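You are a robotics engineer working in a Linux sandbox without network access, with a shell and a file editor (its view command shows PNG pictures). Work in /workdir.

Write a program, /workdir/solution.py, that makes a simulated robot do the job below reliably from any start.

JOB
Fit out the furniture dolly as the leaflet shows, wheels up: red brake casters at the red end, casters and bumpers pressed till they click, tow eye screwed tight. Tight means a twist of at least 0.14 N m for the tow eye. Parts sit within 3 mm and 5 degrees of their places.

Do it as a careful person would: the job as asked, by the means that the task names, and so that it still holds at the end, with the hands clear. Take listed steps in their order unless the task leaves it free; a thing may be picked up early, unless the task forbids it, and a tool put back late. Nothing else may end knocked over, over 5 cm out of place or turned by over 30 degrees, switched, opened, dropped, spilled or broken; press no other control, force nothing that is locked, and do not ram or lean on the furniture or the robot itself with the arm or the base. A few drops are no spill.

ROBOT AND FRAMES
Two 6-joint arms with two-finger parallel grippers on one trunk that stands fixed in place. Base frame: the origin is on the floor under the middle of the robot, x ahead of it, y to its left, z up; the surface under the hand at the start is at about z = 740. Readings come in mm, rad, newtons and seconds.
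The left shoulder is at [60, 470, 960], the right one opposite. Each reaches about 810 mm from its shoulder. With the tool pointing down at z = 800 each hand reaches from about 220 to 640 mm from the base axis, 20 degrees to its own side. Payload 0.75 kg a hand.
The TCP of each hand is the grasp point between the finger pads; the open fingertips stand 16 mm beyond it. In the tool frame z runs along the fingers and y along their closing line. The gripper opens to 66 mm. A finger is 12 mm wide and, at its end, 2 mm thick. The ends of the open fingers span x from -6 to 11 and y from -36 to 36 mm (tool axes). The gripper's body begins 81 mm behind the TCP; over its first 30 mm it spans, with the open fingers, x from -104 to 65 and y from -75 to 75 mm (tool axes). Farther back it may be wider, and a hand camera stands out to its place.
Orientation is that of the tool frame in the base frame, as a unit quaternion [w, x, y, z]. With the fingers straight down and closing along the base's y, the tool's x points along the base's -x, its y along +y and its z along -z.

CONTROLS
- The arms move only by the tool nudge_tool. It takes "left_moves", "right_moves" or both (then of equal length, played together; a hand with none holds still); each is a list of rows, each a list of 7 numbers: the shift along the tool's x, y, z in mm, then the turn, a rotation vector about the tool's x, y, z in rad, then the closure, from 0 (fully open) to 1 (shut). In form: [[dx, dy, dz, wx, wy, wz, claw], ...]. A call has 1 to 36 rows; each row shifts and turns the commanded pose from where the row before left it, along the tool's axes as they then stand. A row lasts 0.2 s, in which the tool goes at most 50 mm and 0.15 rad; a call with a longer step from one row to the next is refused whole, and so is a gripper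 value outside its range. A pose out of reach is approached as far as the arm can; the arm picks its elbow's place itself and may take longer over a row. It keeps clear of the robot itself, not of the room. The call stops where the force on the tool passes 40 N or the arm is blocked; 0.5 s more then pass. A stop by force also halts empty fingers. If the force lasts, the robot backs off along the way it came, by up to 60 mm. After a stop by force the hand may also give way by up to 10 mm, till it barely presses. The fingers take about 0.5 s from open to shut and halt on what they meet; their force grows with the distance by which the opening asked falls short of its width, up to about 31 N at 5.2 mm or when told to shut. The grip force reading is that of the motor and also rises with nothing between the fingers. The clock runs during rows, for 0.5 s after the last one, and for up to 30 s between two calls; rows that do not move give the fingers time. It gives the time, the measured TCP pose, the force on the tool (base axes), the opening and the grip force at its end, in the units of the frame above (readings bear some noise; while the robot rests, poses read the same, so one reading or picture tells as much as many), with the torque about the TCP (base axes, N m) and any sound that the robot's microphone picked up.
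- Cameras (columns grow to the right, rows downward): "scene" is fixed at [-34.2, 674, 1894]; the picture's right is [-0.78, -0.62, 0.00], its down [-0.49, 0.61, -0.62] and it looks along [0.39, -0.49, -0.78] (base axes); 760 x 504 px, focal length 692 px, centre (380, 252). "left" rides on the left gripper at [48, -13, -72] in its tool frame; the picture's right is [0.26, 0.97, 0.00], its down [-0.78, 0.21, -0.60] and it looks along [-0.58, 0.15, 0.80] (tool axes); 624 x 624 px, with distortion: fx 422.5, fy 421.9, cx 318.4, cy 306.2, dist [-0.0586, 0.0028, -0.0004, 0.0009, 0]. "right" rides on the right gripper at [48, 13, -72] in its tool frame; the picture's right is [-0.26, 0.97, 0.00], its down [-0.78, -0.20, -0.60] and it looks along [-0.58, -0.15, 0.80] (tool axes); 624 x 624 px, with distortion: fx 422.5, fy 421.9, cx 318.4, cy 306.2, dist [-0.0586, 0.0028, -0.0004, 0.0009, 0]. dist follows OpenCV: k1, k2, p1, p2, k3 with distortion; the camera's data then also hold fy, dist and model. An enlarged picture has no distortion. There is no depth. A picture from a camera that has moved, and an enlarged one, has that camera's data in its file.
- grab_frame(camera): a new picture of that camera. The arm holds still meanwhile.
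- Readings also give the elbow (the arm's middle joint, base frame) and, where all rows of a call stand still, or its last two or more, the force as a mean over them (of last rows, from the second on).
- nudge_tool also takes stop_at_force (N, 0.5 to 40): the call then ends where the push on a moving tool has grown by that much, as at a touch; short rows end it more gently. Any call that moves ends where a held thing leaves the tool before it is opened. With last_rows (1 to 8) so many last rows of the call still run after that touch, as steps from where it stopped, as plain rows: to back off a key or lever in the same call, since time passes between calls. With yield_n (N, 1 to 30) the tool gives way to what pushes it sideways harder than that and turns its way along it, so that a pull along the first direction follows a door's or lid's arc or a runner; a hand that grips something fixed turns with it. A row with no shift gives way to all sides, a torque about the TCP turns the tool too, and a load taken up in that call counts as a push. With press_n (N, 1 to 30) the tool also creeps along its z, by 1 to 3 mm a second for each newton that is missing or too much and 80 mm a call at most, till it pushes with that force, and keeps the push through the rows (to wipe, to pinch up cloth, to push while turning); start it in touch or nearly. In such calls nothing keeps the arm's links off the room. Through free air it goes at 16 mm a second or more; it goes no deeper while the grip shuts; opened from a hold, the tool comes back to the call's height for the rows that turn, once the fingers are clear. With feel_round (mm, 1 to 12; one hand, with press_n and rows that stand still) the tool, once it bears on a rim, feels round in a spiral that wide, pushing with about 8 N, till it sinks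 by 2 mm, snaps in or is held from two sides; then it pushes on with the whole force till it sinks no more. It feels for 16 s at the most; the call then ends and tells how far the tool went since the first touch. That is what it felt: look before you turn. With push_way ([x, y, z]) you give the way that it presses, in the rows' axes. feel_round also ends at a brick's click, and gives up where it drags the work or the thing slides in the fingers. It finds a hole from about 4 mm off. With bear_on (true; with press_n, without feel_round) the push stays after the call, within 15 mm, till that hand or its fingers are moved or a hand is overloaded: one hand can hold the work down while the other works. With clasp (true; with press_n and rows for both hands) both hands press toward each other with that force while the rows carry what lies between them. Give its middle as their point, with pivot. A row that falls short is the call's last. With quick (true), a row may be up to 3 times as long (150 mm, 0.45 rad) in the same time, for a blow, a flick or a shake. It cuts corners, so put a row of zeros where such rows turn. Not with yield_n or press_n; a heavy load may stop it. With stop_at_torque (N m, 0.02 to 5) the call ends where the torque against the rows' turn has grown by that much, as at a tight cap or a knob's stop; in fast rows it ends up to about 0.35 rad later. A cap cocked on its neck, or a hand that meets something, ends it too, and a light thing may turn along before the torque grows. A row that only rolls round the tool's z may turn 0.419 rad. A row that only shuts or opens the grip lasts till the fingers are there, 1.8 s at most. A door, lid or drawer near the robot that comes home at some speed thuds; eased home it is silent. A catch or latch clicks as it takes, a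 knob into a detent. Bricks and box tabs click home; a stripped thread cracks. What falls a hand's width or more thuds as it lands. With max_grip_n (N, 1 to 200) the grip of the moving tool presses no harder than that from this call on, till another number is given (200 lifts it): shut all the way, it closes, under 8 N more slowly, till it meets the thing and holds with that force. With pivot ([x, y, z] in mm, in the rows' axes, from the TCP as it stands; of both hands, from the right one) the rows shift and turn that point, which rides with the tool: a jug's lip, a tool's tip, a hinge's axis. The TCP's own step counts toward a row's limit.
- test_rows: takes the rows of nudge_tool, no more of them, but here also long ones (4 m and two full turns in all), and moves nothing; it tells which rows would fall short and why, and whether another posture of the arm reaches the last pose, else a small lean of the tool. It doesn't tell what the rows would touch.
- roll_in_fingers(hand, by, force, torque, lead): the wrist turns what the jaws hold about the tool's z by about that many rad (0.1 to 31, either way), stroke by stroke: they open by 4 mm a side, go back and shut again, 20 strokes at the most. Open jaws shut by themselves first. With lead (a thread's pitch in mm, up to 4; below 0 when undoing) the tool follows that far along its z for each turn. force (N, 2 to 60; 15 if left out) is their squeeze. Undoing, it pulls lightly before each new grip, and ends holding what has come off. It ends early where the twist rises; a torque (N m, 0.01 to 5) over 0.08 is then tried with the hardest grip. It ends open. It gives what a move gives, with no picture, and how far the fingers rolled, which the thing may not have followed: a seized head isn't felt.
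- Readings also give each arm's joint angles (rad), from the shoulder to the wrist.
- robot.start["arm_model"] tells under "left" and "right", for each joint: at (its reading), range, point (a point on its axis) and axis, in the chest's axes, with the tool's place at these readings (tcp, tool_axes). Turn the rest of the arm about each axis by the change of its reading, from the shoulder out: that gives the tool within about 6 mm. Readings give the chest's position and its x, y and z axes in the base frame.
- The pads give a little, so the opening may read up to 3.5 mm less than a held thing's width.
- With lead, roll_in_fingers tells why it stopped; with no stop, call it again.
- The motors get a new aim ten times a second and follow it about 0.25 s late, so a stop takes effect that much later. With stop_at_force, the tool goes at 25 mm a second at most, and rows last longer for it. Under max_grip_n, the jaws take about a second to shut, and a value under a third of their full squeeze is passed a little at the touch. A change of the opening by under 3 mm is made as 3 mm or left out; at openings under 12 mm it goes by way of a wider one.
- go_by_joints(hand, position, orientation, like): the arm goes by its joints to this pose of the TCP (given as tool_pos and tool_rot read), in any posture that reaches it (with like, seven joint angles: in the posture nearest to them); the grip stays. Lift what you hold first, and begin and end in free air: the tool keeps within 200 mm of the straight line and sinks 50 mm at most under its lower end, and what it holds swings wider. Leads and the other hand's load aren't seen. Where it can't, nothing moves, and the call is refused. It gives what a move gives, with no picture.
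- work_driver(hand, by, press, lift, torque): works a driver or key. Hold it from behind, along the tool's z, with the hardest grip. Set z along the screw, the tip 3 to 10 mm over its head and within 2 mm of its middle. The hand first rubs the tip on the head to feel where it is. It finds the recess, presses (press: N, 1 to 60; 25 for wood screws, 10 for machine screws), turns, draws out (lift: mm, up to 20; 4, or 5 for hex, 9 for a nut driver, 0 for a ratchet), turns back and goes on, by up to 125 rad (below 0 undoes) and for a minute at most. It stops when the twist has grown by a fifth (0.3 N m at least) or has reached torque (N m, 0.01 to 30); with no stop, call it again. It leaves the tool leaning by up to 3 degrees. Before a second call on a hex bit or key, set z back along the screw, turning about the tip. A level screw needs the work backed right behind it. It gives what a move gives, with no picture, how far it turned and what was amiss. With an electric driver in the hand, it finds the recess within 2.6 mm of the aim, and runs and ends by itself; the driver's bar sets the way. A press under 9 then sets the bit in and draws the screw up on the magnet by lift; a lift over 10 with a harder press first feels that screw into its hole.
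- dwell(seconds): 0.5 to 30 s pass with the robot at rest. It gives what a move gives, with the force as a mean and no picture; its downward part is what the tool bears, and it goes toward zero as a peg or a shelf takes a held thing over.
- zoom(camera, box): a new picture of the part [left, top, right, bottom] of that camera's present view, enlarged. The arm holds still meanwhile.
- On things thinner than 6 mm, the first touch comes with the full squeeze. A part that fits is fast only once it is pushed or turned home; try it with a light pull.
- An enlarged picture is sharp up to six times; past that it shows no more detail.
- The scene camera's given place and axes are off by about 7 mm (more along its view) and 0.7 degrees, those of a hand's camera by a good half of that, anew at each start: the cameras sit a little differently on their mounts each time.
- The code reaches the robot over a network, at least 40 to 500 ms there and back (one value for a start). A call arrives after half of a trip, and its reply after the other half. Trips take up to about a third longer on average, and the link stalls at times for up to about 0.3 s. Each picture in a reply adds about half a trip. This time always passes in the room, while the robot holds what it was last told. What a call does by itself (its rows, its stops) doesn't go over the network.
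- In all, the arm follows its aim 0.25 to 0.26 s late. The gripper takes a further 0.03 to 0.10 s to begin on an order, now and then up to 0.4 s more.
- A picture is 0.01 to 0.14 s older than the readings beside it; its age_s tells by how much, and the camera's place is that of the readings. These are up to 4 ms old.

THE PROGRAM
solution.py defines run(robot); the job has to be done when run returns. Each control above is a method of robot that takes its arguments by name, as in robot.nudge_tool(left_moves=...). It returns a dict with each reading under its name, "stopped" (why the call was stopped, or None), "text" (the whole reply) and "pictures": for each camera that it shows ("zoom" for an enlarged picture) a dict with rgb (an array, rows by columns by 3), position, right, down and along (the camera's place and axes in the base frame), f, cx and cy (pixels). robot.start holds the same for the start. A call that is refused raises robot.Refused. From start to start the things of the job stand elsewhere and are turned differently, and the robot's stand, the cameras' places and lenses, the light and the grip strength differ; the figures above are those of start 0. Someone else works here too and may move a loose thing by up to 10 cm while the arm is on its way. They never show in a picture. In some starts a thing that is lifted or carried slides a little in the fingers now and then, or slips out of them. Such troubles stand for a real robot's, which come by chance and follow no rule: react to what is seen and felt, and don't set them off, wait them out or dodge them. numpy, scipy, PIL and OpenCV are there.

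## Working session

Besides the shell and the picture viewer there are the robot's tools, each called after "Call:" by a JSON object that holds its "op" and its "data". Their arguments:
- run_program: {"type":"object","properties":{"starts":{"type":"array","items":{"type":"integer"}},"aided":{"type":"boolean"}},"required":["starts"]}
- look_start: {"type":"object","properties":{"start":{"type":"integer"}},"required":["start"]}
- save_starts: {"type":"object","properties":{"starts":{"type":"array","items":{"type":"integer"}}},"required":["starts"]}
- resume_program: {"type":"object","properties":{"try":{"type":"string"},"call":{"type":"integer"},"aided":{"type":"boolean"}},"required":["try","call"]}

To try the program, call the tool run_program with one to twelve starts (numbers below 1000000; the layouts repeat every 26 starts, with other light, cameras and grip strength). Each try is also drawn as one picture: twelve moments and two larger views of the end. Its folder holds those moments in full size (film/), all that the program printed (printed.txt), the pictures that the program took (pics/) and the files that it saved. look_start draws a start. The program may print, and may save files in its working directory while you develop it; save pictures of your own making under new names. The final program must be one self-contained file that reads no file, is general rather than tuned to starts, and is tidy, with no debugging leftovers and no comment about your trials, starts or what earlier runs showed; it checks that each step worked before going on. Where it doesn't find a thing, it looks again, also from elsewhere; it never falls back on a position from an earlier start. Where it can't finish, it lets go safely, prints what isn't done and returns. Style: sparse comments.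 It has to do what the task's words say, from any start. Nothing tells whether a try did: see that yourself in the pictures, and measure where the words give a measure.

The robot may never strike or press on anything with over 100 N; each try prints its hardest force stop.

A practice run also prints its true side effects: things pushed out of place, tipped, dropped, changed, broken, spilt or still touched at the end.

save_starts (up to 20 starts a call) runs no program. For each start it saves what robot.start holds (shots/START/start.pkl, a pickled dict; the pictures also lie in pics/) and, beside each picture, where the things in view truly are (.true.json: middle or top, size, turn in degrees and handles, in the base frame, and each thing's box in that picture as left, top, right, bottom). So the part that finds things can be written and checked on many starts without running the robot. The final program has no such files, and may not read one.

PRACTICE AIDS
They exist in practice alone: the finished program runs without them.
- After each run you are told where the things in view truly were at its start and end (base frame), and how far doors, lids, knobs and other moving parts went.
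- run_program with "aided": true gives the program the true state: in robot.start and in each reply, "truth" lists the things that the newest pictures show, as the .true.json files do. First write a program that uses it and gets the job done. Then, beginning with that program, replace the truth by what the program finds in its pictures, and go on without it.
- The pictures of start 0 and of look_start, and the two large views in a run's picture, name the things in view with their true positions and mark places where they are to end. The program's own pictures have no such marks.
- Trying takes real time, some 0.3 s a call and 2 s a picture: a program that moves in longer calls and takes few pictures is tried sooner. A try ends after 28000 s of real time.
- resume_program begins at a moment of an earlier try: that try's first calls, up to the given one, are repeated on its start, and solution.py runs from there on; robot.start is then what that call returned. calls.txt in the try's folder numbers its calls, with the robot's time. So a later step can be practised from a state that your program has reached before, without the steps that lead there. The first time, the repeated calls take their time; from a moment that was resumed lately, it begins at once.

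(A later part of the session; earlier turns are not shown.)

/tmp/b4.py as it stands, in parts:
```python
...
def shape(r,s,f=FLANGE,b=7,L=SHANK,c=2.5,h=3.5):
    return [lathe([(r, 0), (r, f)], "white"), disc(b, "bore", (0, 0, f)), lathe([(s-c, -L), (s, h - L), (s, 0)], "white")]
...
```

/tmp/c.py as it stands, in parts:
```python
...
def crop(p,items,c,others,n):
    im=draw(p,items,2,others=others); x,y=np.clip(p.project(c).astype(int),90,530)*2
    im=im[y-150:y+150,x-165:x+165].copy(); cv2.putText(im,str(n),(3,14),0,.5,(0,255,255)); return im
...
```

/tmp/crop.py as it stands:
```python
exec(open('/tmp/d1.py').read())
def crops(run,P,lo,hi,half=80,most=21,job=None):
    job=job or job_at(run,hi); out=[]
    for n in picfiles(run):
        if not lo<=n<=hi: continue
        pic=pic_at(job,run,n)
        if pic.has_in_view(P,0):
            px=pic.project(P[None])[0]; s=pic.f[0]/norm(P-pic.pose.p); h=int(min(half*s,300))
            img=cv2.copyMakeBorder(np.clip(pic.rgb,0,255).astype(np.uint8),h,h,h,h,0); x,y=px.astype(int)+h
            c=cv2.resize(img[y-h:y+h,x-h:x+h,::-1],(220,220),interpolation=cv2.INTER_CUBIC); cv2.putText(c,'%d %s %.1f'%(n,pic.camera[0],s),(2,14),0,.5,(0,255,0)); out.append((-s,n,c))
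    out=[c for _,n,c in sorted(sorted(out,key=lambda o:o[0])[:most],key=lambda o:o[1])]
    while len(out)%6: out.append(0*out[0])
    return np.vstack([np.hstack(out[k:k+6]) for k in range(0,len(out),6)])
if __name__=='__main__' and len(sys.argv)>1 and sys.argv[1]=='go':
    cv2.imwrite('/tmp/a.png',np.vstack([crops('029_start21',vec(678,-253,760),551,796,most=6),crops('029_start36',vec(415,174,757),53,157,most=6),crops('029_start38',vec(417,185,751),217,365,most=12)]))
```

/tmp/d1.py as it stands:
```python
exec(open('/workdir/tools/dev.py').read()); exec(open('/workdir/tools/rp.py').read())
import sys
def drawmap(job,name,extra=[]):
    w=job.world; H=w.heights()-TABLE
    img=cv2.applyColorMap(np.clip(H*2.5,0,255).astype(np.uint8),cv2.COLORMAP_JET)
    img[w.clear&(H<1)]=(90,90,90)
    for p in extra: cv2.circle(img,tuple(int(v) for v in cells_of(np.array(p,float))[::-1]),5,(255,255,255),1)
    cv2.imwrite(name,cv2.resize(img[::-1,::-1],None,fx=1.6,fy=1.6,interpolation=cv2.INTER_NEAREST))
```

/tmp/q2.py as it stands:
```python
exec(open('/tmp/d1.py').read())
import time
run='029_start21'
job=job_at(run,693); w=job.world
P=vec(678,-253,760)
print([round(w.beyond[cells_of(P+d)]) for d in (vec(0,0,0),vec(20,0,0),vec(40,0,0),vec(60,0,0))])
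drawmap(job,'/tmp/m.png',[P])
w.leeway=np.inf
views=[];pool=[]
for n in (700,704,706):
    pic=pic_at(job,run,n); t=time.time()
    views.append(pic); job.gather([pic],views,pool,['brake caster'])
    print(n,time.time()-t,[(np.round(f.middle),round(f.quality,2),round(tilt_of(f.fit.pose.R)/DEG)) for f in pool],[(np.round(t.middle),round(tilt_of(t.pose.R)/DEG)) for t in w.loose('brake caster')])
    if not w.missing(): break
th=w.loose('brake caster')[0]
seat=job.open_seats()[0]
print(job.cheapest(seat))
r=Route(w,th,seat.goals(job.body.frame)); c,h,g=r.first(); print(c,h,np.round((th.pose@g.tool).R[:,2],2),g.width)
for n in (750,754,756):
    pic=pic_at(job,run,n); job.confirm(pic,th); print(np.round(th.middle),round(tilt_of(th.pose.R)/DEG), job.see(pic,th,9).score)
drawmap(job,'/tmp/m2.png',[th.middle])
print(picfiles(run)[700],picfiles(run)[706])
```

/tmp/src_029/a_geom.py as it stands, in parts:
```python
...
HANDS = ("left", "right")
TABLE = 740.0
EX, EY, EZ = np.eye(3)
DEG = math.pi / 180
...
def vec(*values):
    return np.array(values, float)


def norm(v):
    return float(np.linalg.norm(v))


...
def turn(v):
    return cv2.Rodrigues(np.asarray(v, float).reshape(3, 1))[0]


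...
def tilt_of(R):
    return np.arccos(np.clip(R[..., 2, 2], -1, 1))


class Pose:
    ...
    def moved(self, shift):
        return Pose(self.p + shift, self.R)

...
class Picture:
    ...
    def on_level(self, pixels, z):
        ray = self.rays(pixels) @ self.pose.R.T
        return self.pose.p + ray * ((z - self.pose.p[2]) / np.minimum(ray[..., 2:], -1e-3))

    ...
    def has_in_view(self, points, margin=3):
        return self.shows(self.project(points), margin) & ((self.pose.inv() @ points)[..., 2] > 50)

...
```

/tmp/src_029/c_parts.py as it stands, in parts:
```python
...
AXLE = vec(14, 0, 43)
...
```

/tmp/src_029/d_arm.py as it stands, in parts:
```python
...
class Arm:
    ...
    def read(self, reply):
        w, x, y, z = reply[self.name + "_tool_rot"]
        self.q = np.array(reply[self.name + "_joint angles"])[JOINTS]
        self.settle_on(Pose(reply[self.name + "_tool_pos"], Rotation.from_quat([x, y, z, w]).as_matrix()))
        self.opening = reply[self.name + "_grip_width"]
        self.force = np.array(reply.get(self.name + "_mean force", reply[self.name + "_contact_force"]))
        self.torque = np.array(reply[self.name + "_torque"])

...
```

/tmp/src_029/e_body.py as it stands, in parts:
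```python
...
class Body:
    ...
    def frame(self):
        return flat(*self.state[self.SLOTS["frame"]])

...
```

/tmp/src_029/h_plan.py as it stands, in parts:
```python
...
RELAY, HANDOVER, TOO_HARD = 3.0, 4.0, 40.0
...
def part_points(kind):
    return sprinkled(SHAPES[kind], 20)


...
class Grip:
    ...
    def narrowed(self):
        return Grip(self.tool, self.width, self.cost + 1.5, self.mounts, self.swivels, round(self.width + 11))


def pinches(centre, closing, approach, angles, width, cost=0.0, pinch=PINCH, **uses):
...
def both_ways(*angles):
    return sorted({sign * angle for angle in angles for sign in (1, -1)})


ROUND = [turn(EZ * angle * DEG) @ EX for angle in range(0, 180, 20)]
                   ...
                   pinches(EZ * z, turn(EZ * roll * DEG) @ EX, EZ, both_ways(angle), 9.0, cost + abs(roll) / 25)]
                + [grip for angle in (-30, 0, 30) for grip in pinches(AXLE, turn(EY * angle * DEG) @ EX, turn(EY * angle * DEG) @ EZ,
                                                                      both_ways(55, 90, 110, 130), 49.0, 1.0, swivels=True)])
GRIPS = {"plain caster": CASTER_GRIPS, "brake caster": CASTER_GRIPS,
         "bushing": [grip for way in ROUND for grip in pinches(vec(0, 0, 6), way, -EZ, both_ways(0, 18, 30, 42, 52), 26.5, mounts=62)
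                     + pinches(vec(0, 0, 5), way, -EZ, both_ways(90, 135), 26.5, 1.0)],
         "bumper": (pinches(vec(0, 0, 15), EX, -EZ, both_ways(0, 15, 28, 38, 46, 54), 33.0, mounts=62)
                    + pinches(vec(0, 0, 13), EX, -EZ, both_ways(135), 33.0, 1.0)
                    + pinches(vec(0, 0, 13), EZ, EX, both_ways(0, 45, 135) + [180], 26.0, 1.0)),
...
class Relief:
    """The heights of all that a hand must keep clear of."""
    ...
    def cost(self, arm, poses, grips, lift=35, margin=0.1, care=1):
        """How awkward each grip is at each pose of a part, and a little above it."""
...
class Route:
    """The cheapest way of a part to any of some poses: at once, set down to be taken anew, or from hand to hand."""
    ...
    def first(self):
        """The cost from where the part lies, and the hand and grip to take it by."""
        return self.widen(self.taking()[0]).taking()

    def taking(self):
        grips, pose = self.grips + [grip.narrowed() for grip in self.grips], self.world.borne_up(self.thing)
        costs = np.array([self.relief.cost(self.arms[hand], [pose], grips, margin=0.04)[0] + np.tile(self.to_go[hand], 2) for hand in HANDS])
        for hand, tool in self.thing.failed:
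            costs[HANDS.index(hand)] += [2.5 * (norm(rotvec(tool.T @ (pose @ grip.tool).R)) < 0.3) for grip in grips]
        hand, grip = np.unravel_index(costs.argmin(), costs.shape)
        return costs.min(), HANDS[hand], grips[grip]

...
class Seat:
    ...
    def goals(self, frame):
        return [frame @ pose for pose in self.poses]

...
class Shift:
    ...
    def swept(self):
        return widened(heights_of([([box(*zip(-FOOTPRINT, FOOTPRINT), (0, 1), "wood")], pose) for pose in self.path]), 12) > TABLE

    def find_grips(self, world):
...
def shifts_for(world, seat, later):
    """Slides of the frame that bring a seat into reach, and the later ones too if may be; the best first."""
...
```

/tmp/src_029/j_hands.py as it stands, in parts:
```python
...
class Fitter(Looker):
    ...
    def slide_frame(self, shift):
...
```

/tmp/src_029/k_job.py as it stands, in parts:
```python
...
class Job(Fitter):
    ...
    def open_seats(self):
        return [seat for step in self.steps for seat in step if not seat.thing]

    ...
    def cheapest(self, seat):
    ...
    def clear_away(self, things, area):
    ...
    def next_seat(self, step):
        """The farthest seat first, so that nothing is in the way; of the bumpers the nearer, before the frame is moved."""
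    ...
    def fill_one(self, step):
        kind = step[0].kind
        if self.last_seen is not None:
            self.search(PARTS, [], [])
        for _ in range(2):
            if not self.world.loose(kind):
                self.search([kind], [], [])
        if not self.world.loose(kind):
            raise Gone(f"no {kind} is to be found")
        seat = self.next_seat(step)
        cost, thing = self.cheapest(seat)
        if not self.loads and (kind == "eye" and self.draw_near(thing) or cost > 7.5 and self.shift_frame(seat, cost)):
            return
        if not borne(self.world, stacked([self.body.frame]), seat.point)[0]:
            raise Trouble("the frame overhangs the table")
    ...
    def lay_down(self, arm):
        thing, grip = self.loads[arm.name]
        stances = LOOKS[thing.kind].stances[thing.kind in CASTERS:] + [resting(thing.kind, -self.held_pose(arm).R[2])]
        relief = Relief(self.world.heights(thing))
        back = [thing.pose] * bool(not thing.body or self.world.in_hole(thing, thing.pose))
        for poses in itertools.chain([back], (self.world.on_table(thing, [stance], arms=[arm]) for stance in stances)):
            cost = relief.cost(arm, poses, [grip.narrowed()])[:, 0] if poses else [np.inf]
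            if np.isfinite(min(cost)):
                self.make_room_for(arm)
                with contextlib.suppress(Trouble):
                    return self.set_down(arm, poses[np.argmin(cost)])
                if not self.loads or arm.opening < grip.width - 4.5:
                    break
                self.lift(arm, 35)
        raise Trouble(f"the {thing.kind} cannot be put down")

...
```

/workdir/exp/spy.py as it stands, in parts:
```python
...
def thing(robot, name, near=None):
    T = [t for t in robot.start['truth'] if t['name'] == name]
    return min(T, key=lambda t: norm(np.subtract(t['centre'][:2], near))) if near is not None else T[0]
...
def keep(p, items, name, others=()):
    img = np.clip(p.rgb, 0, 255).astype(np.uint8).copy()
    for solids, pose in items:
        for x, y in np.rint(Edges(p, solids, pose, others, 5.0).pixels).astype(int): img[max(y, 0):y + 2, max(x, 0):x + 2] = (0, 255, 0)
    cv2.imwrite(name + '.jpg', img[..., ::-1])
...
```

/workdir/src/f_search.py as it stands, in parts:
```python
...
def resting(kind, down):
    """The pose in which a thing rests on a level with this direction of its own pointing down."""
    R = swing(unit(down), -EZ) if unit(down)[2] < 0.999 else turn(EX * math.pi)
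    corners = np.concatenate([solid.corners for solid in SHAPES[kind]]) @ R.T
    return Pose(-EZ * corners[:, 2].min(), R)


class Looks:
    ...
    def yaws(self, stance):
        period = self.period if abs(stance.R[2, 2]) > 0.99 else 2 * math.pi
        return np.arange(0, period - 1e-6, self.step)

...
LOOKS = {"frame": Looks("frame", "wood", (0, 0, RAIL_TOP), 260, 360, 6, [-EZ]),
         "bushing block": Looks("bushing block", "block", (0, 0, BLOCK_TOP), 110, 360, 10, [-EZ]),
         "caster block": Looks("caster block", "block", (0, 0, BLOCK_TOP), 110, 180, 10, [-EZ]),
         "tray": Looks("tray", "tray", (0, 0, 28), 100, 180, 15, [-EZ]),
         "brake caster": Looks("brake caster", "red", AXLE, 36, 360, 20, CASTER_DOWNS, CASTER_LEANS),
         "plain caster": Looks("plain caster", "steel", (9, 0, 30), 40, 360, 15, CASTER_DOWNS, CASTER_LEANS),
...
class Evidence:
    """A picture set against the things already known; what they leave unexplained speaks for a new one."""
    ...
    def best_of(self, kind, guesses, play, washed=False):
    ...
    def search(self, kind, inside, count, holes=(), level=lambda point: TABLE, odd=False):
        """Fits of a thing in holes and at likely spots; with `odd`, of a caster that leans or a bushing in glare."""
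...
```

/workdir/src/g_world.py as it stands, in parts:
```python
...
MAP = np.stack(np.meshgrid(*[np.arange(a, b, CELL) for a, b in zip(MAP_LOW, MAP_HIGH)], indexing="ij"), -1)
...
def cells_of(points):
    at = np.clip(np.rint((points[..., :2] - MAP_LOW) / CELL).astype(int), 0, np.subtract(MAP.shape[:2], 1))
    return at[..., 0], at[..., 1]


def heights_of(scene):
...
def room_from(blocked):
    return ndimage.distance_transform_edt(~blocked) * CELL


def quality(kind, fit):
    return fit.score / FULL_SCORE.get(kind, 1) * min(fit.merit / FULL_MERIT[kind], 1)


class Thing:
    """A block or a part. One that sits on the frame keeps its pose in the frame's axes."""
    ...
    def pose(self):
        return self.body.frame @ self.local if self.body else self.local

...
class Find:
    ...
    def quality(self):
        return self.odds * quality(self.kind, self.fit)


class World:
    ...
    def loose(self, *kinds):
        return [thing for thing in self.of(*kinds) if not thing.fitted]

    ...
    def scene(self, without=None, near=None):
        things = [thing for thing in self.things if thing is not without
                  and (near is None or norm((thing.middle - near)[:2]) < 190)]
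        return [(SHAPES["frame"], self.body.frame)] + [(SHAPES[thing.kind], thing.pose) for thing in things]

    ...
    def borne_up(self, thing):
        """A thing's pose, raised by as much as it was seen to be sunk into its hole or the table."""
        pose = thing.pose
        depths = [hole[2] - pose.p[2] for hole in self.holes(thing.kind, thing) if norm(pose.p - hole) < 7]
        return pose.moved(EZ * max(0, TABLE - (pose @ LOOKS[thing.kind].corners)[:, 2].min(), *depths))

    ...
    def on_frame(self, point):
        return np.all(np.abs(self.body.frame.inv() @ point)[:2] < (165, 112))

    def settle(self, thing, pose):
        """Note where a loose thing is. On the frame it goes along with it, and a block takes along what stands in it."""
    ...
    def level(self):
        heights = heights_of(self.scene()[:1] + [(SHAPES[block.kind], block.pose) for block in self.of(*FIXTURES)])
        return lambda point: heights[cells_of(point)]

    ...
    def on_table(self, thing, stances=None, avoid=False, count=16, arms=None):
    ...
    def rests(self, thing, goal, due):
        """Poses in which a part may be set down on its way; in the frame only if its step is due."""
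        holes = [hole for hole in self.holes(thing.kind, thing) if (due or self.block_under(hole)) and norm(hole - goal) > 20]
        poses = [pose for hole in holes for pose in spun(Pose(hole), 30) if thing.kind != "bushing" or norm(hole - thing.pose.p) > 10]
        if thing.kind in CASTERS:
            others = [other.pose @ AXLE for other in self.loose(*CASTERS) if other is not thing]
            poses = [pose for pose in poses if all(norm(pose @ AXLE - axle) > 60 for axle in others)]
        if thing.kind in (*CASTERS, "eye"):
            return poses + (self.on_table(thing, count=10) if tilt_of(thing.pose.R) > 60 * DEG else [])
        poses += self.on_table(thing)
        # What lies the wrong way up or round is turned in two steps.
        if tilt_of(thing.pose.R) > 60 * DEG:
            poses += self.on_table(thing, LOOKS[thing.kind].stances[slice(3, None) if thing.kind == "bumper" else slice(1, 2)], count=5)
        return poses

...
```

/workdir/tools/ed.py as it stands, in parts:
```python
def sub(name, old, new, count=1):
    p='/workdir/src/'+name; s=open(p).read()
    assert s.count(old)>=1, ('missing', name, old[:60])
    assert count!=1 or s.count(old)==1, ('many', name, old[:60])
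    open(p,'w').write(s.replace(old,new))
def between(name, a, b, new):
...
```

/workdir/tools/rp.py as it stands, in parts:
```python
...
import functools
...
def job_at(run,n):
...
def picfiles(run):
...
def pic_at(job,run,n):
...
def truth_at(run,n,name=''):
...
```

View /tmp/a.png

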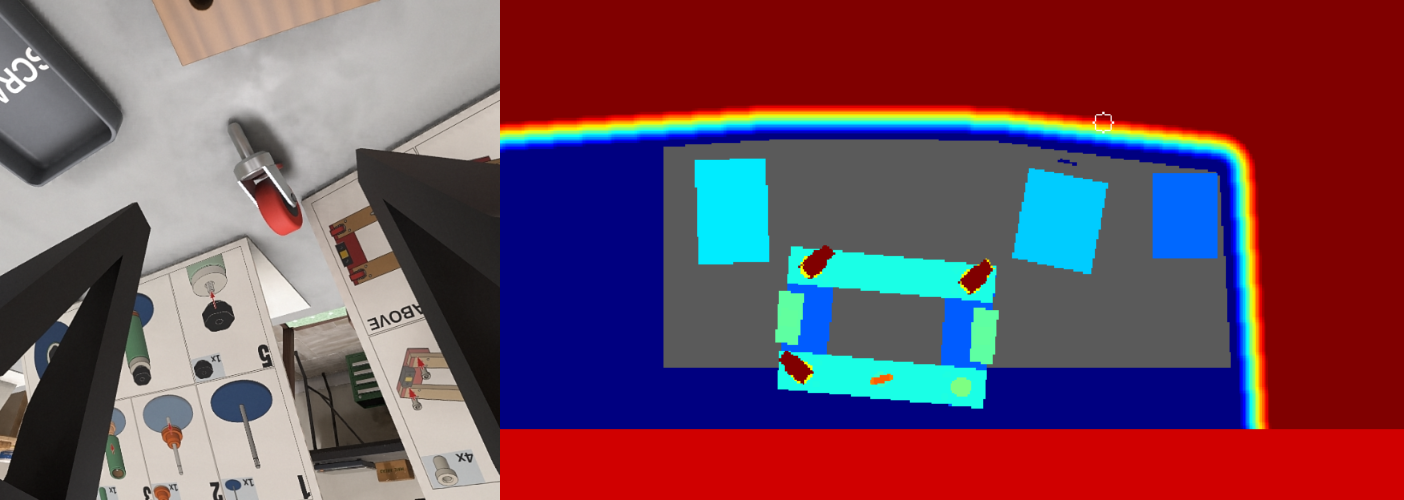

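```bash
cd /workdir; cat /tmp/r3.py; cat > /tmp/q3.py <<'E'
exec(open('/tmp/d1.py').read())
for run,n,P in (('029_start36',150,vec(415,174,757)),('029_start38',300,vec(417,185,751))):
    job=job_at(run,n); w=job.world
    print(run,[(t.kind,np.round(t.middle),round(tilt_of(t.pose.R)/DEG)) for t in w.things if norm(t.middle-P)<150],job.body.frame.p,job.body.frame.yaw/DEG)
    drawmap(job,f'/tmp/m{run[-2:]}.png',[P])
cv2.imwrite('/tmp/a.png',np.hstack([cv2.imread(f'/tmp/m{k}.png') for k in (36,38)]))
E
python3 /tmp/q3.py
```

```text
exec(open('/tmp/d1.py').read())
import time
rng=np.random.default_rng(int(sys.argv[1]))
runs=sys.argv[3:]; N=int(sys.argv[2])
for run in runs:
    f=sorted(glob.glob(f'/workdir/runs/{run}/state*.pkl'))[0]
    job=job_at(run,int(f[-8:-4])); w=job.world; B=w.beyond
    for kind,st in (('bushing',0),('bushing',1),('bumper',0),('plain caster',1),('eye',0)):
        th=w.loose(kind)[0]; keep=th.pose; bad=[]; t=time.time()
        room=room_from(heights_of(w.scene(th))>TABLE)
        for k in range(N):
            while True:
                base=rng.choice(w.loose(*([kind] if kind not in CASTERS else CASTERS))).pose.p
                p=base+np.r_[rng.uniform(-100,100,2),0]; p[2]=TABLE
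                pose=Pose(p,turn(EZ*rng.uniform(0,6.28)))@LOOKS[kind].stances[st]
                pts=pose@part_points(kind)
                if norm((p-base)[:2])<100 and room[cells_of(pts)].min()>6 and pts[:,0].min()>w.front+5 and pts[:,1].max()<w.left-5 and B[cells_of(p)]<60: break
            w.beyond=B; w.settle(th,pose)
            seats=[s for s in job.open_seats() if s.kind==kind]
            for s in seats:
                c=Route(w,th,s.goals(job.body.frame)).first()[0]
                if c<TOO_HARD: break
            if not c<TOO_HARD:
                r=Route(w,th,seats[0].goals(job.body.frame)); r.to_go={h:np.zeros(len(r.grips)) for h in HANDS}
                bad.append((p[:2].round().astype(int).tolist(),round(pose.yaw/DEG),int(room[cells_of(pts)].min()),'take %.0f'%r.taking()[0]))
        th.place(keep); w.beyond=B
        print(run,kind,st,'front',round(w.front),'%d/%d'%(len(bad),N),bad,'%.0fs'%(time.time()-t),flush=True)
029_start36 [('bushing block', array([537., 247., 756.]), 0), ('bushing', array([371.,  61., 758.]), 0), ('bumper', array([521., 131., 775.]), 0), ('bushing', array([390., 257., 758.]), 1), ('bushing', array([281., 228., 758.]), 1), ('bushing', array([332., 244., 758.]), 1), ('bumper', array([417., 170., 757.]), 89)] [536.71 -20.23 740.  ] 95.97746961529603
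029_start38 [('bushing block', array([469., 260., 757.]), 0), ('bumper', array([346., 157., 775.]), 0), ('bushing', array([410., 281., 763.]), 0)] [348.21   4.63 740.  ] -89.13325019740202
```

View /tmp/a.png

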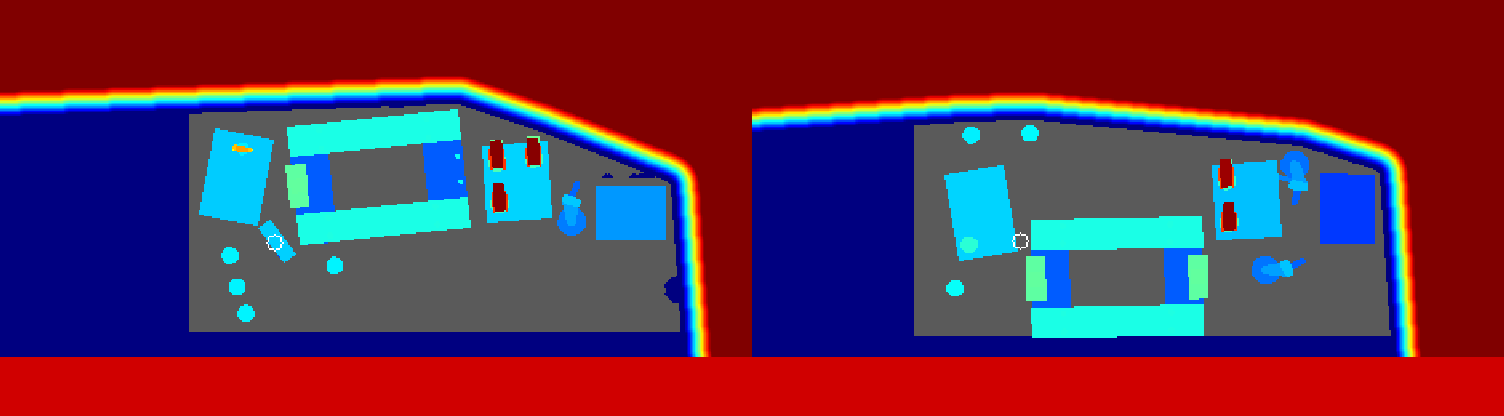

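```bash
cd /workdir; cat > /tmp/q4.py <<'E'
exec(open('/tmp/d1.py').read())
job=job_at('029_start36',150); w=job.world
th=w.loose('bumper')[0]; seat=job.open_seats()[0]; print(seat.name, job.body.frame@seat.point)
r=Route(w,th,seat.goals(job.body.frame)); print(r.first()[0])
print({h:np.round(r.direct[h].min(0),1) for h in HANDS})
print({h:np.round(r.to_go[h],1) for h in HANDS})
print(len(r.rests))
for h in HANDS: print(h,np.round(r.relief.cost(job.arms[h],[w.borne_up(th)],r.grips+[g.narrowed() for g in r.grips],margin=.04)[0],1))
for k,sh in enumerate(itertools.islice(shifts_for(w,seat,job.open_seats()[1:]),24)):
    c=sh.find_grips(w); here=job.body.state[Body.SLOTS['frame']].copy()
    job.body.state[Body.SLOTS['frame']]=(*sh.path[-1].p[:2],sh.path[-1].yaw)
    print(k,np.round(sh.path[-1].p[:2]),round(sh.path[-1].yaw/DEG),round(c,1),[t.kind for t in sh.in_the_way],job.cheapest(seat)[0] if c<10 else '')
    job.body.state[Body.SLOTS['frame']]=here
E
python3 /tmp/q4.py
```

```text
the bumper at the plain end [ 552.57 -171.71  762.  ]
inf
{'left': array([inf, inf, inf, inf, inf, inf, inf, inf, inf, inf, inf, inf, inf, inf, inf, inf, inf, inf, inf, inf, inf, inf, inf, inf, inf, inf, inf, inf, inf, inf, inf, inf, inf, inf, inf, inf, inf, inf]), 'right': array([inf, inf, inf, inf, inf, inf, inf, inf, inf, inf, inf, inf, inf, inf, inf, inf, inf, inf, inf, inf, inf, inf, inf, inf, inf, inf, inf, inf, inf, inf, inf, inf, inf, inf, inf, inf, inf, inf])}
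{'left': array([inf, inf, inf, inf, inf, inf, inf, inf, inf, inf, inf, inf, inf, inf, inf, inf, inf, inf, inf, inf, inf, inf, inf, inf, inf, inf, inf, inf, inf, inf, inf, inf, inf, inf, inf, inf, inf, inf]), 'right': array([inf, inf, inf, inf, inf, inf, inf, inf, inf, inf, inf, inf, inf, inf, inf, inf, inf, inf, inf, inf, inf, inf, inf, inf, inf, inf, inf, inf, inf, inf, inf, inf, inf, inf, inf, inf, inf, inf])}
210
left [inf inf inf inf inf inf inf inf inf inf inf inf inf inf inf inf inf inf inf inf inf inf inf inf inf inf inf inf inf inf 3.5 3.5 inf inf inf inf inf inf inf inf inf inf inf inf inf inf inf inf inf inf inf inf inf inf
 inf inf inf inf inf inf inf inf inf inf inf inf inf 6.6 3.5 3.5 inf inf inf inf inf inf]
right [inf inf inf inf inf inf inf inf inf inf inf inf inf inf inf inf inf inf inf inf inf inf inf inf inf inf inf inf inf inf inf inf inf inf inf inf inf inf inf inf inf inf inf inf inf inf inf inf inf inf inf inf inf inf
 inf inf inf inf inf inf inf inf inf inf inf inf inf inf inf inf inf inf inf inf inf inf]
0 [537. -20.] 96 1.0 [] inf
1 [522.  -5.] 89 1.0 [] inf
2 [507. -20.] 82 1.0 [] inf
3 [402.  25.] 68 1.3 ['bushing', 'bumper'] inf
4 [372.  25.] 75 3.1 ['bushing', 'bumper'] inf
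5 [402. -50.] 103 1.2 ['bushing', 'bumper'] inf
6 [507. -35.] 96 1.0 ['bushing', 'bumper'] inf
7 [402. -35.] 117 1.5 ['bushing', 'bumper'] inf
8 [492. -20.] 103 1.0 ['bushing', 'bumper'] inf
9 [372. -50.] 96 1.5 ['bushing', 'bumper'] inf
10 [432. -35.] 110 1.0 ['bushing', 'bumper'] inf
11 [387. -35.] 89 1.0 ['bushing', 'bumper'] inf
12 [417. -35.] 96 1.0 ['bushing', 'bumper'] inf
13 [402.  25.] 124 1.6 ['bushing', 'bumper'] inf
14 [462. -35.] 96 1.0 ['bushing', 'bumper'] inf
15 [417. -20.] 124 1.2 ['bushing', 'bumper'] inf
16 [387. -20.] 110 1.6 ['bushing', 'bumper'] inf
17 [477. -20.] 89 1.0 ['bushing', 'bumper'] inf
18 [357. -20.] 96 7.2 ['bushing', 'bumper'] inf
19 [462. -20.] 110 1.0 ['bushing', 'bumper'] inf
20 [372. -20.] 82 1.6 ['bushing', 'bumper'] inf
21 [447.  -5.] 96 1.0 ['bushing', 'bumper'] inf
22 [372.  -5.] 103 3.8 ['bushing', 'bumper'] inf
23 [432. -20.] 89 1.0 ['bushing', 'bumper'] inf
```

```bash
cd /workdir; cat > /tmp/e2.py <<'E'
exec(open('/workdir/tools/ed.py').read())
between('k_job.py','    def shift_frame(self','    def next_seat(self','''    def cost_after(self, shift, seat):
        """What it would take to fill a seat once the way is cleared and the frame moved."""
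        body, world, slot = self.body, self.world, Body.SLOTS["frame"]
        here, things = body.state[slot].copy(), world.things
        body.state[slot] = (*shift.path[-1].p[:2], shift.path[-1].yaw)
        world.things = [thing for thing in things if thing not in shift.in_the_way]
        costs = [cost.min() + 2 for thing in shift.in_the_way if thing.kind == seat.kind
                 for cost in Route(world, thing, seat.goals(body.frame)).direct.values()]
        costs += [self.cheapest(seat)[0]] if world.loose(seat.kind) else []
        body.state[slot], world.things = here, things
        return min(costs) + RELAY * (1 + len(shift.in_the_way))

    def shift_frame(self, seat, cost):
        """Move the frame if that makes a seat much easier to fill; tells whether it did."""
        for shift in itertools.islice(shifts_for(self.world, seat, [other for other in self.open_seats() if other is not seat]), 24):
            if shift.find_grips(self.world) <= 10 and self.cost_after(shift, seat) < min(cost, TOO_HARD):
                self.clear_away(shift.in_the_way, shift.swept())
                self.slide_frame(shift)
                return True
        return False

''')
E
python3 /tmp/e2.py
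cat > /tmp/q4.py <<'E'
exec(open('/tmp/d1.py').read())
job=job_at('029_start36',150); w=job.world
th=w.loose('bumper')[0]; seat=job.open_seats()[0]
for k,sh in enumerate(itertools.islice(shifts_for(w,seat,job.open_seats()[1:]),6)):
    c=sh.find_grips(w)
    print(k,np.round(sh.path[-1].p[:2]),round(sh.path[-1].yaw/DEG),round(c,1),[t.kind for t in sh.in_the_way],job.cost_after(sh,seat) if c<10 else '')
    if th in sh.in_the_way:
        places=w.on_table(th,avoid=sh.swept(),count=30); print(len(places),Route(w,th,places,False).first()[0])
E
python3 /tmp/q4.py
cat > /tmp/q5.py <<'E'
exec(open('/tmp/crop.py').read().split("if __name__")[0])
run='029_start38'; P=vec(417,185,751)
job=job_at(run,300); w=job.world
print([(t.kind) for t in w.things], truth_at(run,228,'eye'))
cv2.imwrite('/tmp/a.png',crops(run,P,217,300,half=45,most=12))
for n in picfiles(run):
    if not 217<n<300: continue
    pic=pic_at(job,run,n)
    if not pic.has_in_view(P,10): continue
    ev=Evidence(pic,w.scene())
    seeds=ev.seeds(LOOKS['eye'],w.inside,8)
    pts=pic.on_level(np.array(seeds),TABLE+8) if len(seeds) else []
    fit=ev.best_of('eye',[Pose(vec(417,185,745),turn(EZ*y)@LOOKS['eye'].stances[0].R)@Pose(-LOOKS['eye'].patch) for y in LOOKS['eye'].yaws(LOOKS['eye'].stances[0])],22)
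    print(n,pic.camera,'%.1f'%(pic.f[0]/norm(P-pic.pose.p)),[int(norm((p-P)[:2])) for p in pts],'fit',np.round(Thing('eye',fit.pose).middle),round(fit.score,2),round(fit.merit),round(quality('eye',fit),2),w.level()(fit.pose.p))
E
python3 /tmp/q5.py
```

```text
0 [537. -20.] 96 1.0 [] inf
1 [522.  -5.] 89 1.0 [] inf
2 [507. -20.] 82 1.0 [] inf
3 [402.  25.] 68 1.3 ['bushing', 'bumper'] 11.0007789794718
112 inf
4 [372.  25.] 75 3.1 ['bushing', 'bumper'] 11.000631278356806
108 inf
5 [402. -50.] 103 1.2 ['bushing', 'bumper'] 11.381881942057838
78 inf
['bushing block', 'caster block', 'tray', 'bumper', 'brake caster', 'brake caster', 'bushing', 'bushing', 'bushing', 'plain caster', 'plain caster', 'bumper', 'bushing'] [{'name': 'tow eye', 'centre': [417.0, 185.0, 751.0], 'size': [38.0, 20.0, 51.0], 'yaw': 88.0, 'tilt': 90, 'foot_top_z': [733.0, 769.0]}]
221 left 1.6 [231, 249, 5, 64, 66, 118, 189] fit [413. 191. 745.] 0.51 93 0.38 774.3269
228 left 1.7 [231, 237, 242, 253, 12, 297, 223, 203] fit [431. 186. 745.] 0.47 17 0.06 740.0
234 left 1.4 [346, 325, 393, 201, 70, 61, 37, 58] fit [435. 187. 745.] 0.51 21 0.08 740.0
236 left 1.9 [22, 340, 325, 12, 56, 312, 110, 43] fit [426. 175. 745.] 0.52 229 0.61 781.0
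248 right 1.2 [364, 347, 418, 345, 153, 280, 406, 335] fit [419. 160. 745.] 0.41 0 0.0 781.0
275 left 1.7 [232, 240, 243, 260, 12, 56, 276, 213] fit [432. 187. 745.] 0.44 6 0.02 740.0
281 left 1.4 [320, 348, 199, 390, 15, 69, 61, 112] fit [439. 182. 745.] 0.46 -60 -0.22 740.0
283 left 1.8 [21, 340, 324, 374, 53, 312, 95, 42] fit [427. 174. 745.] 0.49 244 0.58 781.0
295 right 1.2 [362, 158, 418, 345, 405, 335, 280, 62] fit [419. 160. 745.] 0.37 0 0.0 740.0
```

View /tmp/a.png

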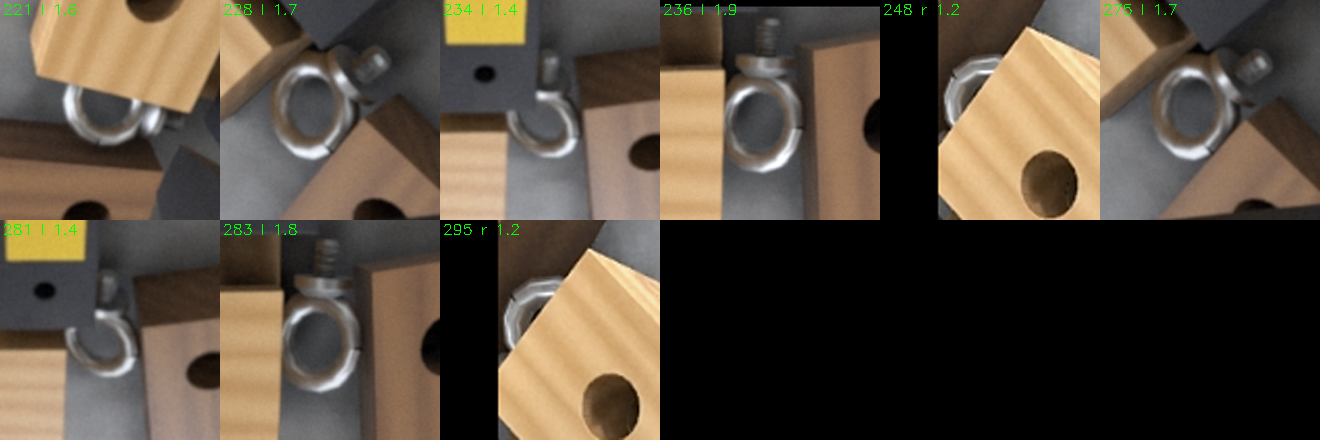

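```bash
cd /workdir; cat > /tmp/e3.py <<'E'
exec(open('/workdir/tools/ed.py').read())
sub('k_job.py',"""        for _ in range(2):
            if not self.world.loose(kind):
                self.search([kind], [], [])""","""        for leeway in (70, 160):
            if not self.world.loose(kind):
                self.world.leeway = leeway
                self.search([kind], [], [])""")
sub('g_world.py',"""            return poses + (self.on_table(thing, count=10) if tilt_of(thing.pose.R) > 60 * DEG else [])""",
"""            return poses + (self.on_table(thing, count=10) if tilt_of(thing.pose.R) > 40 * DEG else [])""")
sub('g_world.py',"""            poses += self.on_table(thing, LOOKS[thing.kind].stances[slice(3, None) if thing.kind == "bumper" else slice(1, 2)], count=5)""",
"""            stances = LOOKS[thing.kind].stances
            stances = [stances[3], resting("bumper", -np.rint(thing.pose.R[2] * 1.2))] if thing.kind == "bumper" else stances[1:2]
            poses += self.on_table(thing, stances, count=5)""")
sub('h_plan.py',"""                + [grip for angle in (-30, 0, 30) for grip in pinches(AXLE""","""                + pinches(-15 * EZ, EY, EZ, both_ways(70, 90), 9.0, 2.5)
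                + [grip for angle in (-30, 0, 30) for grip in pinches(AXLE""")
E
python3 /tmp/e3.py; python3 /tmp/q4.py; python3 /tmp/q2.py
```

```text
0 [537. -20.] 96 1.0 [] inf
1 [522.  -5.] 89 1.0 [] inf
2 [507. -20.] 82 1.0 [] inf
3 [402.  25.] 68 1.3 ['bushing', 'bumper'] 11.0007789794718
112 14.090704653247164
4 [372.  25.] 75 3.1 ['bushing', 'bumper'] 11.000631278356806
108 14.090732059863607
5 [402. -50.] 103 1.2 ['bushing', 'bumper'] 11.381881942057838
78 14.09084142559826
[57, 78, 96, 116]
700 2.027449131011963 [(array([ 690., -260.,  763.]), np.float64(0.79), 48)] []
704 0.5609526634216309 [] [(array([ 689., -261.,  765.]), 51)]
(inf, <__main__.Thing object at 0x7fbf5bdee180>)
11.72685113368075 right [ 0.62  0.07 -0.78] 9.0
[ 689. -261.  766.] 51 0.7504137324637464
[ 688. -261.  766.] 52 0.7023114165395458
[ 686. -261.  768.] 59 0.6829001078879597
/workdir/runs/029_start21/pics/757_right.png /workdir/runs/029_start21/pics/763_right.png
```

```bash
cd /workdir; cat > /tmp/e4.py <<'E'
exec(open('/workdir/tools/ed.py').read())
sub('g_world.py',"""            stances = LOOKS[thing.kind].stances
            stances = [stances[3], resting("bumper", -np.rint(thing.pose.R[2] * 1.2))] if thing.kind == "bumper" else stances[1:2]
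""","""            up = thing.pose.R[2]
            downs = (EY, -up * (np.abs(up) == np.abs(up).max()))
            stances = [resting("bumper", down) for down in downs] if thing.kind == "bumper" else LOOKS["bushing"].stances[1:2]
""")
E
python3 /tmp/e4.py
cat > /tmp/r4.py <<'E'
exec(open('/tmp/d1.py').read())
import time
rng=np.random.default_rng(int(sys.argv[1]))
runs=sys.argv[3:]; N=int(sys.argv[2])
DOWNS={'bushing':[(1,0,-.2),(1,0,-.2),EZ],'bumper':[-EZ,EZ,EX],'eye':[(0,1,.17)],'plain caster':[(0,1,.045),(0,-1,.045),(.88,0,-.47),(-.99,0,.14)],'brake caster':[(0,1,.045),(0,-1,.045),(.75,0,-.66),(-.99,0,.14)]}
for run in runs:
    states=sorted(int(f[-8:-4]) for f in glob.glob(f'/workdir/runs/{run}/state*.pkl'))
    last={}
    for n in states:
        job=job_at(run,n)
        if job.open_seats(): last[job.open_seats()[0].kind]=n
    for kind,n in last.items():
        job=job_at(run,n); w=job.world; B=w.beyond; job.loads={}
        seat=job.open_seats()[0]
        if not w.loose(kind): continue
        th=w.loose(kind)[0]; keep=th.pose; bad=[]; t=time.time()
        for o in w.loose(kind)[1:]: w.things.remove(o)
        room=room_from(heights_of(w.scene(th))>TABLE)
        for k in range(N):
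            while True:
                s=rng.uniform(); p=keep.p*s+(1-s)*(job.body.frame@seat.point)+np.r_[rng.normal(0,70,2),0]; p[2]=TABLE
                d=rng.integers(len(DOWNS[kind]))
                pose=Pose(p,turn(EZ*rng.uniform(0,6.28)))@resting(kind,DOWNS[kind][d])
                pts=pose@part_points(kind)
                if room[cells_of(pts)].min()>2 and pts[:,0].min()>w.front+5 and pts[:,1].max()<w.left-5 and B[cells_of(p)]<60: break
            w.beyond=B; w.settle(th,pose)
            c=job.cheapest(seat)[0]
            if not c<TOO_HARD:
                ok=False
                for sh in itertools.islice(shifts_for(w,seat,job.open_seats()[1:]),24):
                    if sh.find_grips(w)<=10 and job.cost_after(sh,seat)<TOO_HARD:
                        ok=all(np.isfinite(Route(w,o,w.on_table(o,avoid=sh.swept(),count=30),False).first()[0]) for o in sh.in_the_way); break
                r=Route(w,th,seat.goals(job.body.frame)); r.to_go={h:np.zeros(len(r.grips)) for h in HANDS}
                bad.append((p[:2].round().astype(int).tolist(),int(d),round(pose.yaw/DEG),int(room[cells_of(pts)].min()),'in' if w.on_frame(p) else '','take %.0f'%r.taking()[0],'SHIFT' if ok else 'STUCK'))
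        print(run,kind,'front',round(w.front),'%d/%d'%(sum(b[-1]=='STUCK' for b in bad),N),bad,'%.0fs'%(time.time()-t),flush=True)
E
(OMP_NUM_THREADS=1 timeout 420 python3 /tmp/r4.py 1 6 029_start20 029_start23 > /tmp/o1.txt 2>&1 &); OMP_NUM_THREADS=1 timeout 420 python3 /tmp/r4.py 2 6 029_start25 029_start35 > /tmp/o2.txt 2>&1; sleep 20; cat /tmp/o1.txt /tmp/o2.txt
```

```text
029_start20 bumper front 250 2/6 [([332, 170], 1, -53, 4, '', 'take inf', 'STUCK'), ([431, 191], 2, 170, 6, '', 'take inf', 'STUCK')] 10s
029_start20 bushing front 250 3/6 [([623, 168], 1, -178, 3, '', 'take inf', 'STUCK'), ([733, 188], 1, -55, 103, '', 'take inf', 'STUCK'), ([646, 65], 1, -135, 75, '', 'take inf', 'STUCK')] 65s
029_start20 plain caster front 250 0/6 [] 6s
029_start20 brake caster front 250 0/6 [] 3s
029_start23 bumper front 242 2/6 [([344, -86], 1, 27, 30, '', 'take inf', 'STUCK'), ([325, -54], 1, 84, 32, '', 'take inf', 'STUCK')] 7s
029_start23 eye front 242 2/6 [([691, 315], 0, -31, 52, '', 'take inf', 'STUCK'), ([430, 162], 0, -61, 15, 'in', 'take 5', 'SHIFT'), ([644, 302], 0, 103, 9, '', 'take inf', 'STUCK'), ([607, 146], 0, -70, 63, '', 'take 7', 'SHIFT'), ([414, 155], 0, 72, 12, 'in', 'take 6', 'SHIFT')] 32s
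029_start23 bushing front 242 4/6 [([277, 180], 2, 58, 24, '', 'take inf', 'STUCK'), ([269, 147], 2, -16, 29, '', 'take inf', 'STUCK'), ([447, 169], 2, -50, 18, 'in', 'take inf', 'STUCK'), ([292, 274], 2, 28, 18, '', 'take inf', 'STUCK')] 40s
029_start23 plain caster front 242 1/6 [([654, -90], 1, 76, 48, '', 'take inf', 'STUCK')] 23s
029_start25 bumper front 292 1/6 [([450, -168], 0, -95, 6, '', 'take inf', 'STUCK')] 2s
029_start25 eye front 292 2/6 [([624, 250], 0, -10, 15, '', 'take inf', 'STUCK'), ([341, 155], 0, -4, 4, '', 'take inf', 'SHIFT'), ([724, 319], 0, -145, 45, '', 'take inf', 'STUCK')] 29s
029_start25 bushing front 292 6/6 [([451, 39], 2, 116, 15, 'in', 'take inf', 'STUCK'), ([668, -1], 2, 155, 108, '', 'take inf', 'STUCK'), ([557, 81], 2, -143, 12, '', 'take inf', 'STUCK'), ([678, 157], 2, -123, 87, '', 'take 2', 'STUCK'), ([613, 79], 2, -123, 66, '', 'take 5', 'STUCK'), ([406, -37], 2, -47, 9, 'in', 'take inf', 'STUCK')] 71s
029_start25 plain caster front 292 2/6 [([604, -195], 3, -28, 33, '', 'take inf', 'STUCK'), ([634, -244], 2, -27, 55, '', 'take inf', 'STUCK'), ([592, -107], 3, 64, 13, '', 'take inf', 'SHIFT')] 54s
029_start25 brake caster front 292 0/6 [] 3s
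029_start35 bumper front 292 4/6 [([653, 187], 1, 163, 6, '', 'take inf', 'STUCK'), ([634, 118], 1, -1, 24, '', 'take inf', 'STUCK'), ([426, 161], 1, -54, 9, 'in', 'take inf', 'STUCK'), ([420, 413], 1, -82, 9, '', 'take inf', 'STUCK')] 9s
029_start35 bushing front 292 2/6 [([727, 248], 2, -22, 97, '', 'take inf', 'STUCK'), ([697, 164], 2, -43, 69, '', 'take inf', 'STUCK')] 40s
029_start35 plain caster front 292 0/6 [] 2s
029_start35 brake caster front 292 1/6 [([675, -163], 0, 17, 72, '', 'take inf', 'STUCK')] 25s
```

```bash
cd /workdir; cat > /tmp/e5.py <<'E'
exec(open('/workdir/tools/ed.py').read())
sub('g_world.py',"""            up = thing.pose.R[2]
            downs = (EY, -up * (np.abs(up) == np.abs(up).max()))
            stances = [resting("bumper", down) for down in downs] if thing.kind == "bumper" else LOOKS["bushing"].stances[1:2]
            poses += self.on_table(thing, stances, count=5)""","""            up = thing.pose.R[2]
            down = -up * (np.abs(up) == np.abs(up).max())
            downs = [EY, down] if thing.kind == "bumper" else [(1, 0, -0.2)] + [EZ] * bool(down[2] > 0)
            for down in downs:
                poses += self.on_table(thing, [resting(thing.kind, down)], count=5)""")
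sub('g_world.py',"""        # What lies the wrong way up or round is turned in two steps.""","""        # What lies the wrong way up or round is turned in two steps, if need be after a move into the open.""")
sub('h_plan.py',"""                     + pinches(vec(0, 0, 5), way, -EZ, both_ways(90, 135), 26.5, 1.0)],""",
"""                     + pinches(vec(0, 0, 5), way, -EZ, both_ways(90, 135), 26.5, 1.0)
                     + pinches(vec(0, 0, -17), way, -EZ, both_ways(135) + [180], 17.2, 1.5)
                     + pinches(vec(0, 0, -9), EZ, way, (0, 180), 36.5, 6.0, vec(3, 0, 8))],""")
sub('h_plan.py',"""pinches(vec(0, 0, 13), EX, -EZ, both_ways(135), 33.0, 1.0)""","""pinches(vec(0, 0, 13), EX, -EZ, both_ways(135, 158) + [180], 33.0, 1.0)""")
E
python3 /tmp/e5.py
(OMP_NUM_THREADS=1 timeout 420 python3 /tmp/r4.py 1 6 029_start20 029_start23 > /tmp/o1.txt 2>&1 &); OMP_NUM_THREADS=1 timeout 420 python3 /tmp/r4.py 2 6 029_start25 029_start35 > /tmp/o2.txt 2>&1; sleep 10; cat /tmp/o1.txt /tmp/o2.txt | grep -v caster
```

```text
029_start20 bumper front 250 1/6 [([431, 191], 2, 170, 6, '', 'take inf', 'STUCK')] 2s
029_start20 bushing front 250 3/6 [([623, 168], 1, -178, 3, '', 'take inf', 'STUCK'), ([733, 188], 1, -55, 103, '', 'take inf', 'STUCK'), ([646, 65], 1, -135, 75, '', 'take inf', 'STUCK')] 69s
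029_start23 bumper front 242 0/6 [] 0s
029_start23 eye front 242 2/6 [([691, 315], 0, -31, 52, '', 'take inf', 'STUCK'), ([430, 162], 0, -61, 15, 'in', 'take 5', 'SHIFT'), ([644, 302], 0, 103, 9, '', 'take inf', 'STUCK'), ([607, 146], 0, -70, 63, '', 'take 7', 'SHIFT'), ([414, 155], 0, 72, 12, 'in', 'take 6', 'SHIFT')] 29s
029_start23 bushing front 242 4/6 [([277, 180], 2, 58, 24, '', 'take 2', 'STUCK'), ([269, 147], 2, -16, 29, '', 'take 2', 'STUCK'), ([447, 169], 2, -50, 18, 'in', 'take 2', 'STUCK'), ([292, 274], 2, 28, 18, '', 'take 2', 'STUCK')] 44s
029_start25 bumper front 292 1/6 [([450, -168], 0, -95, 6, '', 'take inf', 'STUCK')] 2s
029_start25 eye front 292 2/6 [([624, 250], 0, -10, 15, '', 'take inf', 'STUCK'), ([341, 155], 0, -4, 4, '', 'take inf', 'SHIFT'), ([724, 319], 0, -145, 45, '', 'take inf', 'STUCK')] 29s
029_start25 bushing front 292 6/6 [([451, 39], 2, 116, 15, 'in', 'take 3', 'STUCK'), ([668, -1], 2, 155, 108, '', 'take inf', 'STUCK'), ([557, 81], 2, -143, 12, '', 'take 8', 'STUCK'), ([678, 157], 2, -123, 87, '', 'take 2', 'STUCK'), ([613, 79], 2, -123, 66, '', 'take 3', 'STUCK'), ([406, -37], 2, -47, 9, 'in', 'take 2', 'STUCK')] 78s
029_start35 bumper front 292 2/6 [([653, 187], 1, 163, 6, '', 'take inf', 'STUCK'), ([634, 118], 1, -1, 24, '', 'take inf', 'STUCK')] 2s
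029_start35 bushing front 292 2/6 [([727, 248], 2, -22, 97, '', 'take 3', 'STUCK'), ([697, 164], 2, -43, 69, '', 'take 3', 'STUCK')] 46s
```

```bash
cd /workdir; cat > /tmp/q6.py <<'E'
exec(open('/tmp/d1.py').read())
job=job_at('029_start20',400); w=job.world
rel=Relief(np.full(MAP.shape[:2],TABLE,np.float32)); arm=job.arms['left']
for name,down in (('lying',(1,0,-.2)),('upside',EZ),('upright',-EZ)):
    poses=[Pose((480,250,TABLE),turn(EZ*y*DEG))@resting('bushing',down) for y in range(0,360,30)]
    for z in (-17,-12):
        print(name,z,{a:round(float(rel.cost(arm,poses,[g for way in ROUND for g in pinches(vec(0,0,z),way,-EZ,both_ways(a),17.2)]).min()),1) for a in (110,120,125,130,135,150)})
    print(name,'flange',{a:round(float(rel.cost(arm,poses,[g for way in ROUND for g in pinches(vec(0,0,5),way,-EZ,both_ways(a),26.5)]).min()),1) for a in (30,42,52,90,110,120,135)})
for r in (600,630,660,690,720):
    poses=[Pose((60+r,470,TABLE),turn(EZ*y*DEG))@resting('bushing',(1,0,-.2)) for y in range(0,180,15)]
    G=GRIPS['bushing']; G=G+[g.narrowed() for g in G]
    print(r,np.round(rel.cost(arm,poses,G,margin=.04).min(1),1))
E
python3 /tmp/q6.py
```

```text
lying -17 {110: 0.0, 120: 0.1, 125: 0.6, 130: 2.2, 135: inf, 150: inf}
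lying -12 {110: 0.0, 120: 0.1, 125: 0.6, 130: 2.2, 135: inf, 150: inf}
lying flange {30: 0.6, 42: 0.0, 52: 0.0, 90: 0.0, 110: 0.0, 120: 0.1, 135: inf}
upside -17 {110: inf, 120: 0.8, 125: 0.2, 130: 0.1, 135: 0.1, 150: 0.0}
upside -12 {110: inf, 120: 2.3, 125: 0.7, 130: 0.1, 135: 0.1, 150: 0.0}
upside flange {30: inf, 42: inf, 52: inf, 90: inf, 110: inf, 120: inf, 135: 0.6}
upright -17 {110: inf, 120: inf, 125: inf, 130: inf, 135: inf, 150: inf}
upright -12 {110: inf, 120: inf, 125: inf, 130: inf, 135: inf, 150: inf}
upright flange {30: 0.0, 42: 0.0, 52: 0.1, 90: inf, 110: inf, 120: inf, 135: inf}
600 [1.6 1.4 1.2 1.1 1.1 0.7 0.3 0.1 0.1 0.  0.  0. ]
630 [3.6 2.5 1.5 1.3 1.1 1.1 0.6 0.3 0.1 0.2 0.1 0.1]
660 [inf inf 3.5 1.7 1.4 1.4 1.5 0.6 0.3 0.4 0.3 0.4]
690 [inf inf inf 7.5 2.9 2.6 3.1 2.6 1.  0.6 0.6 0.6]
720 [inf inf inf inf inf 8.3 inf inf inf 2.3 1.8 2.1]
```

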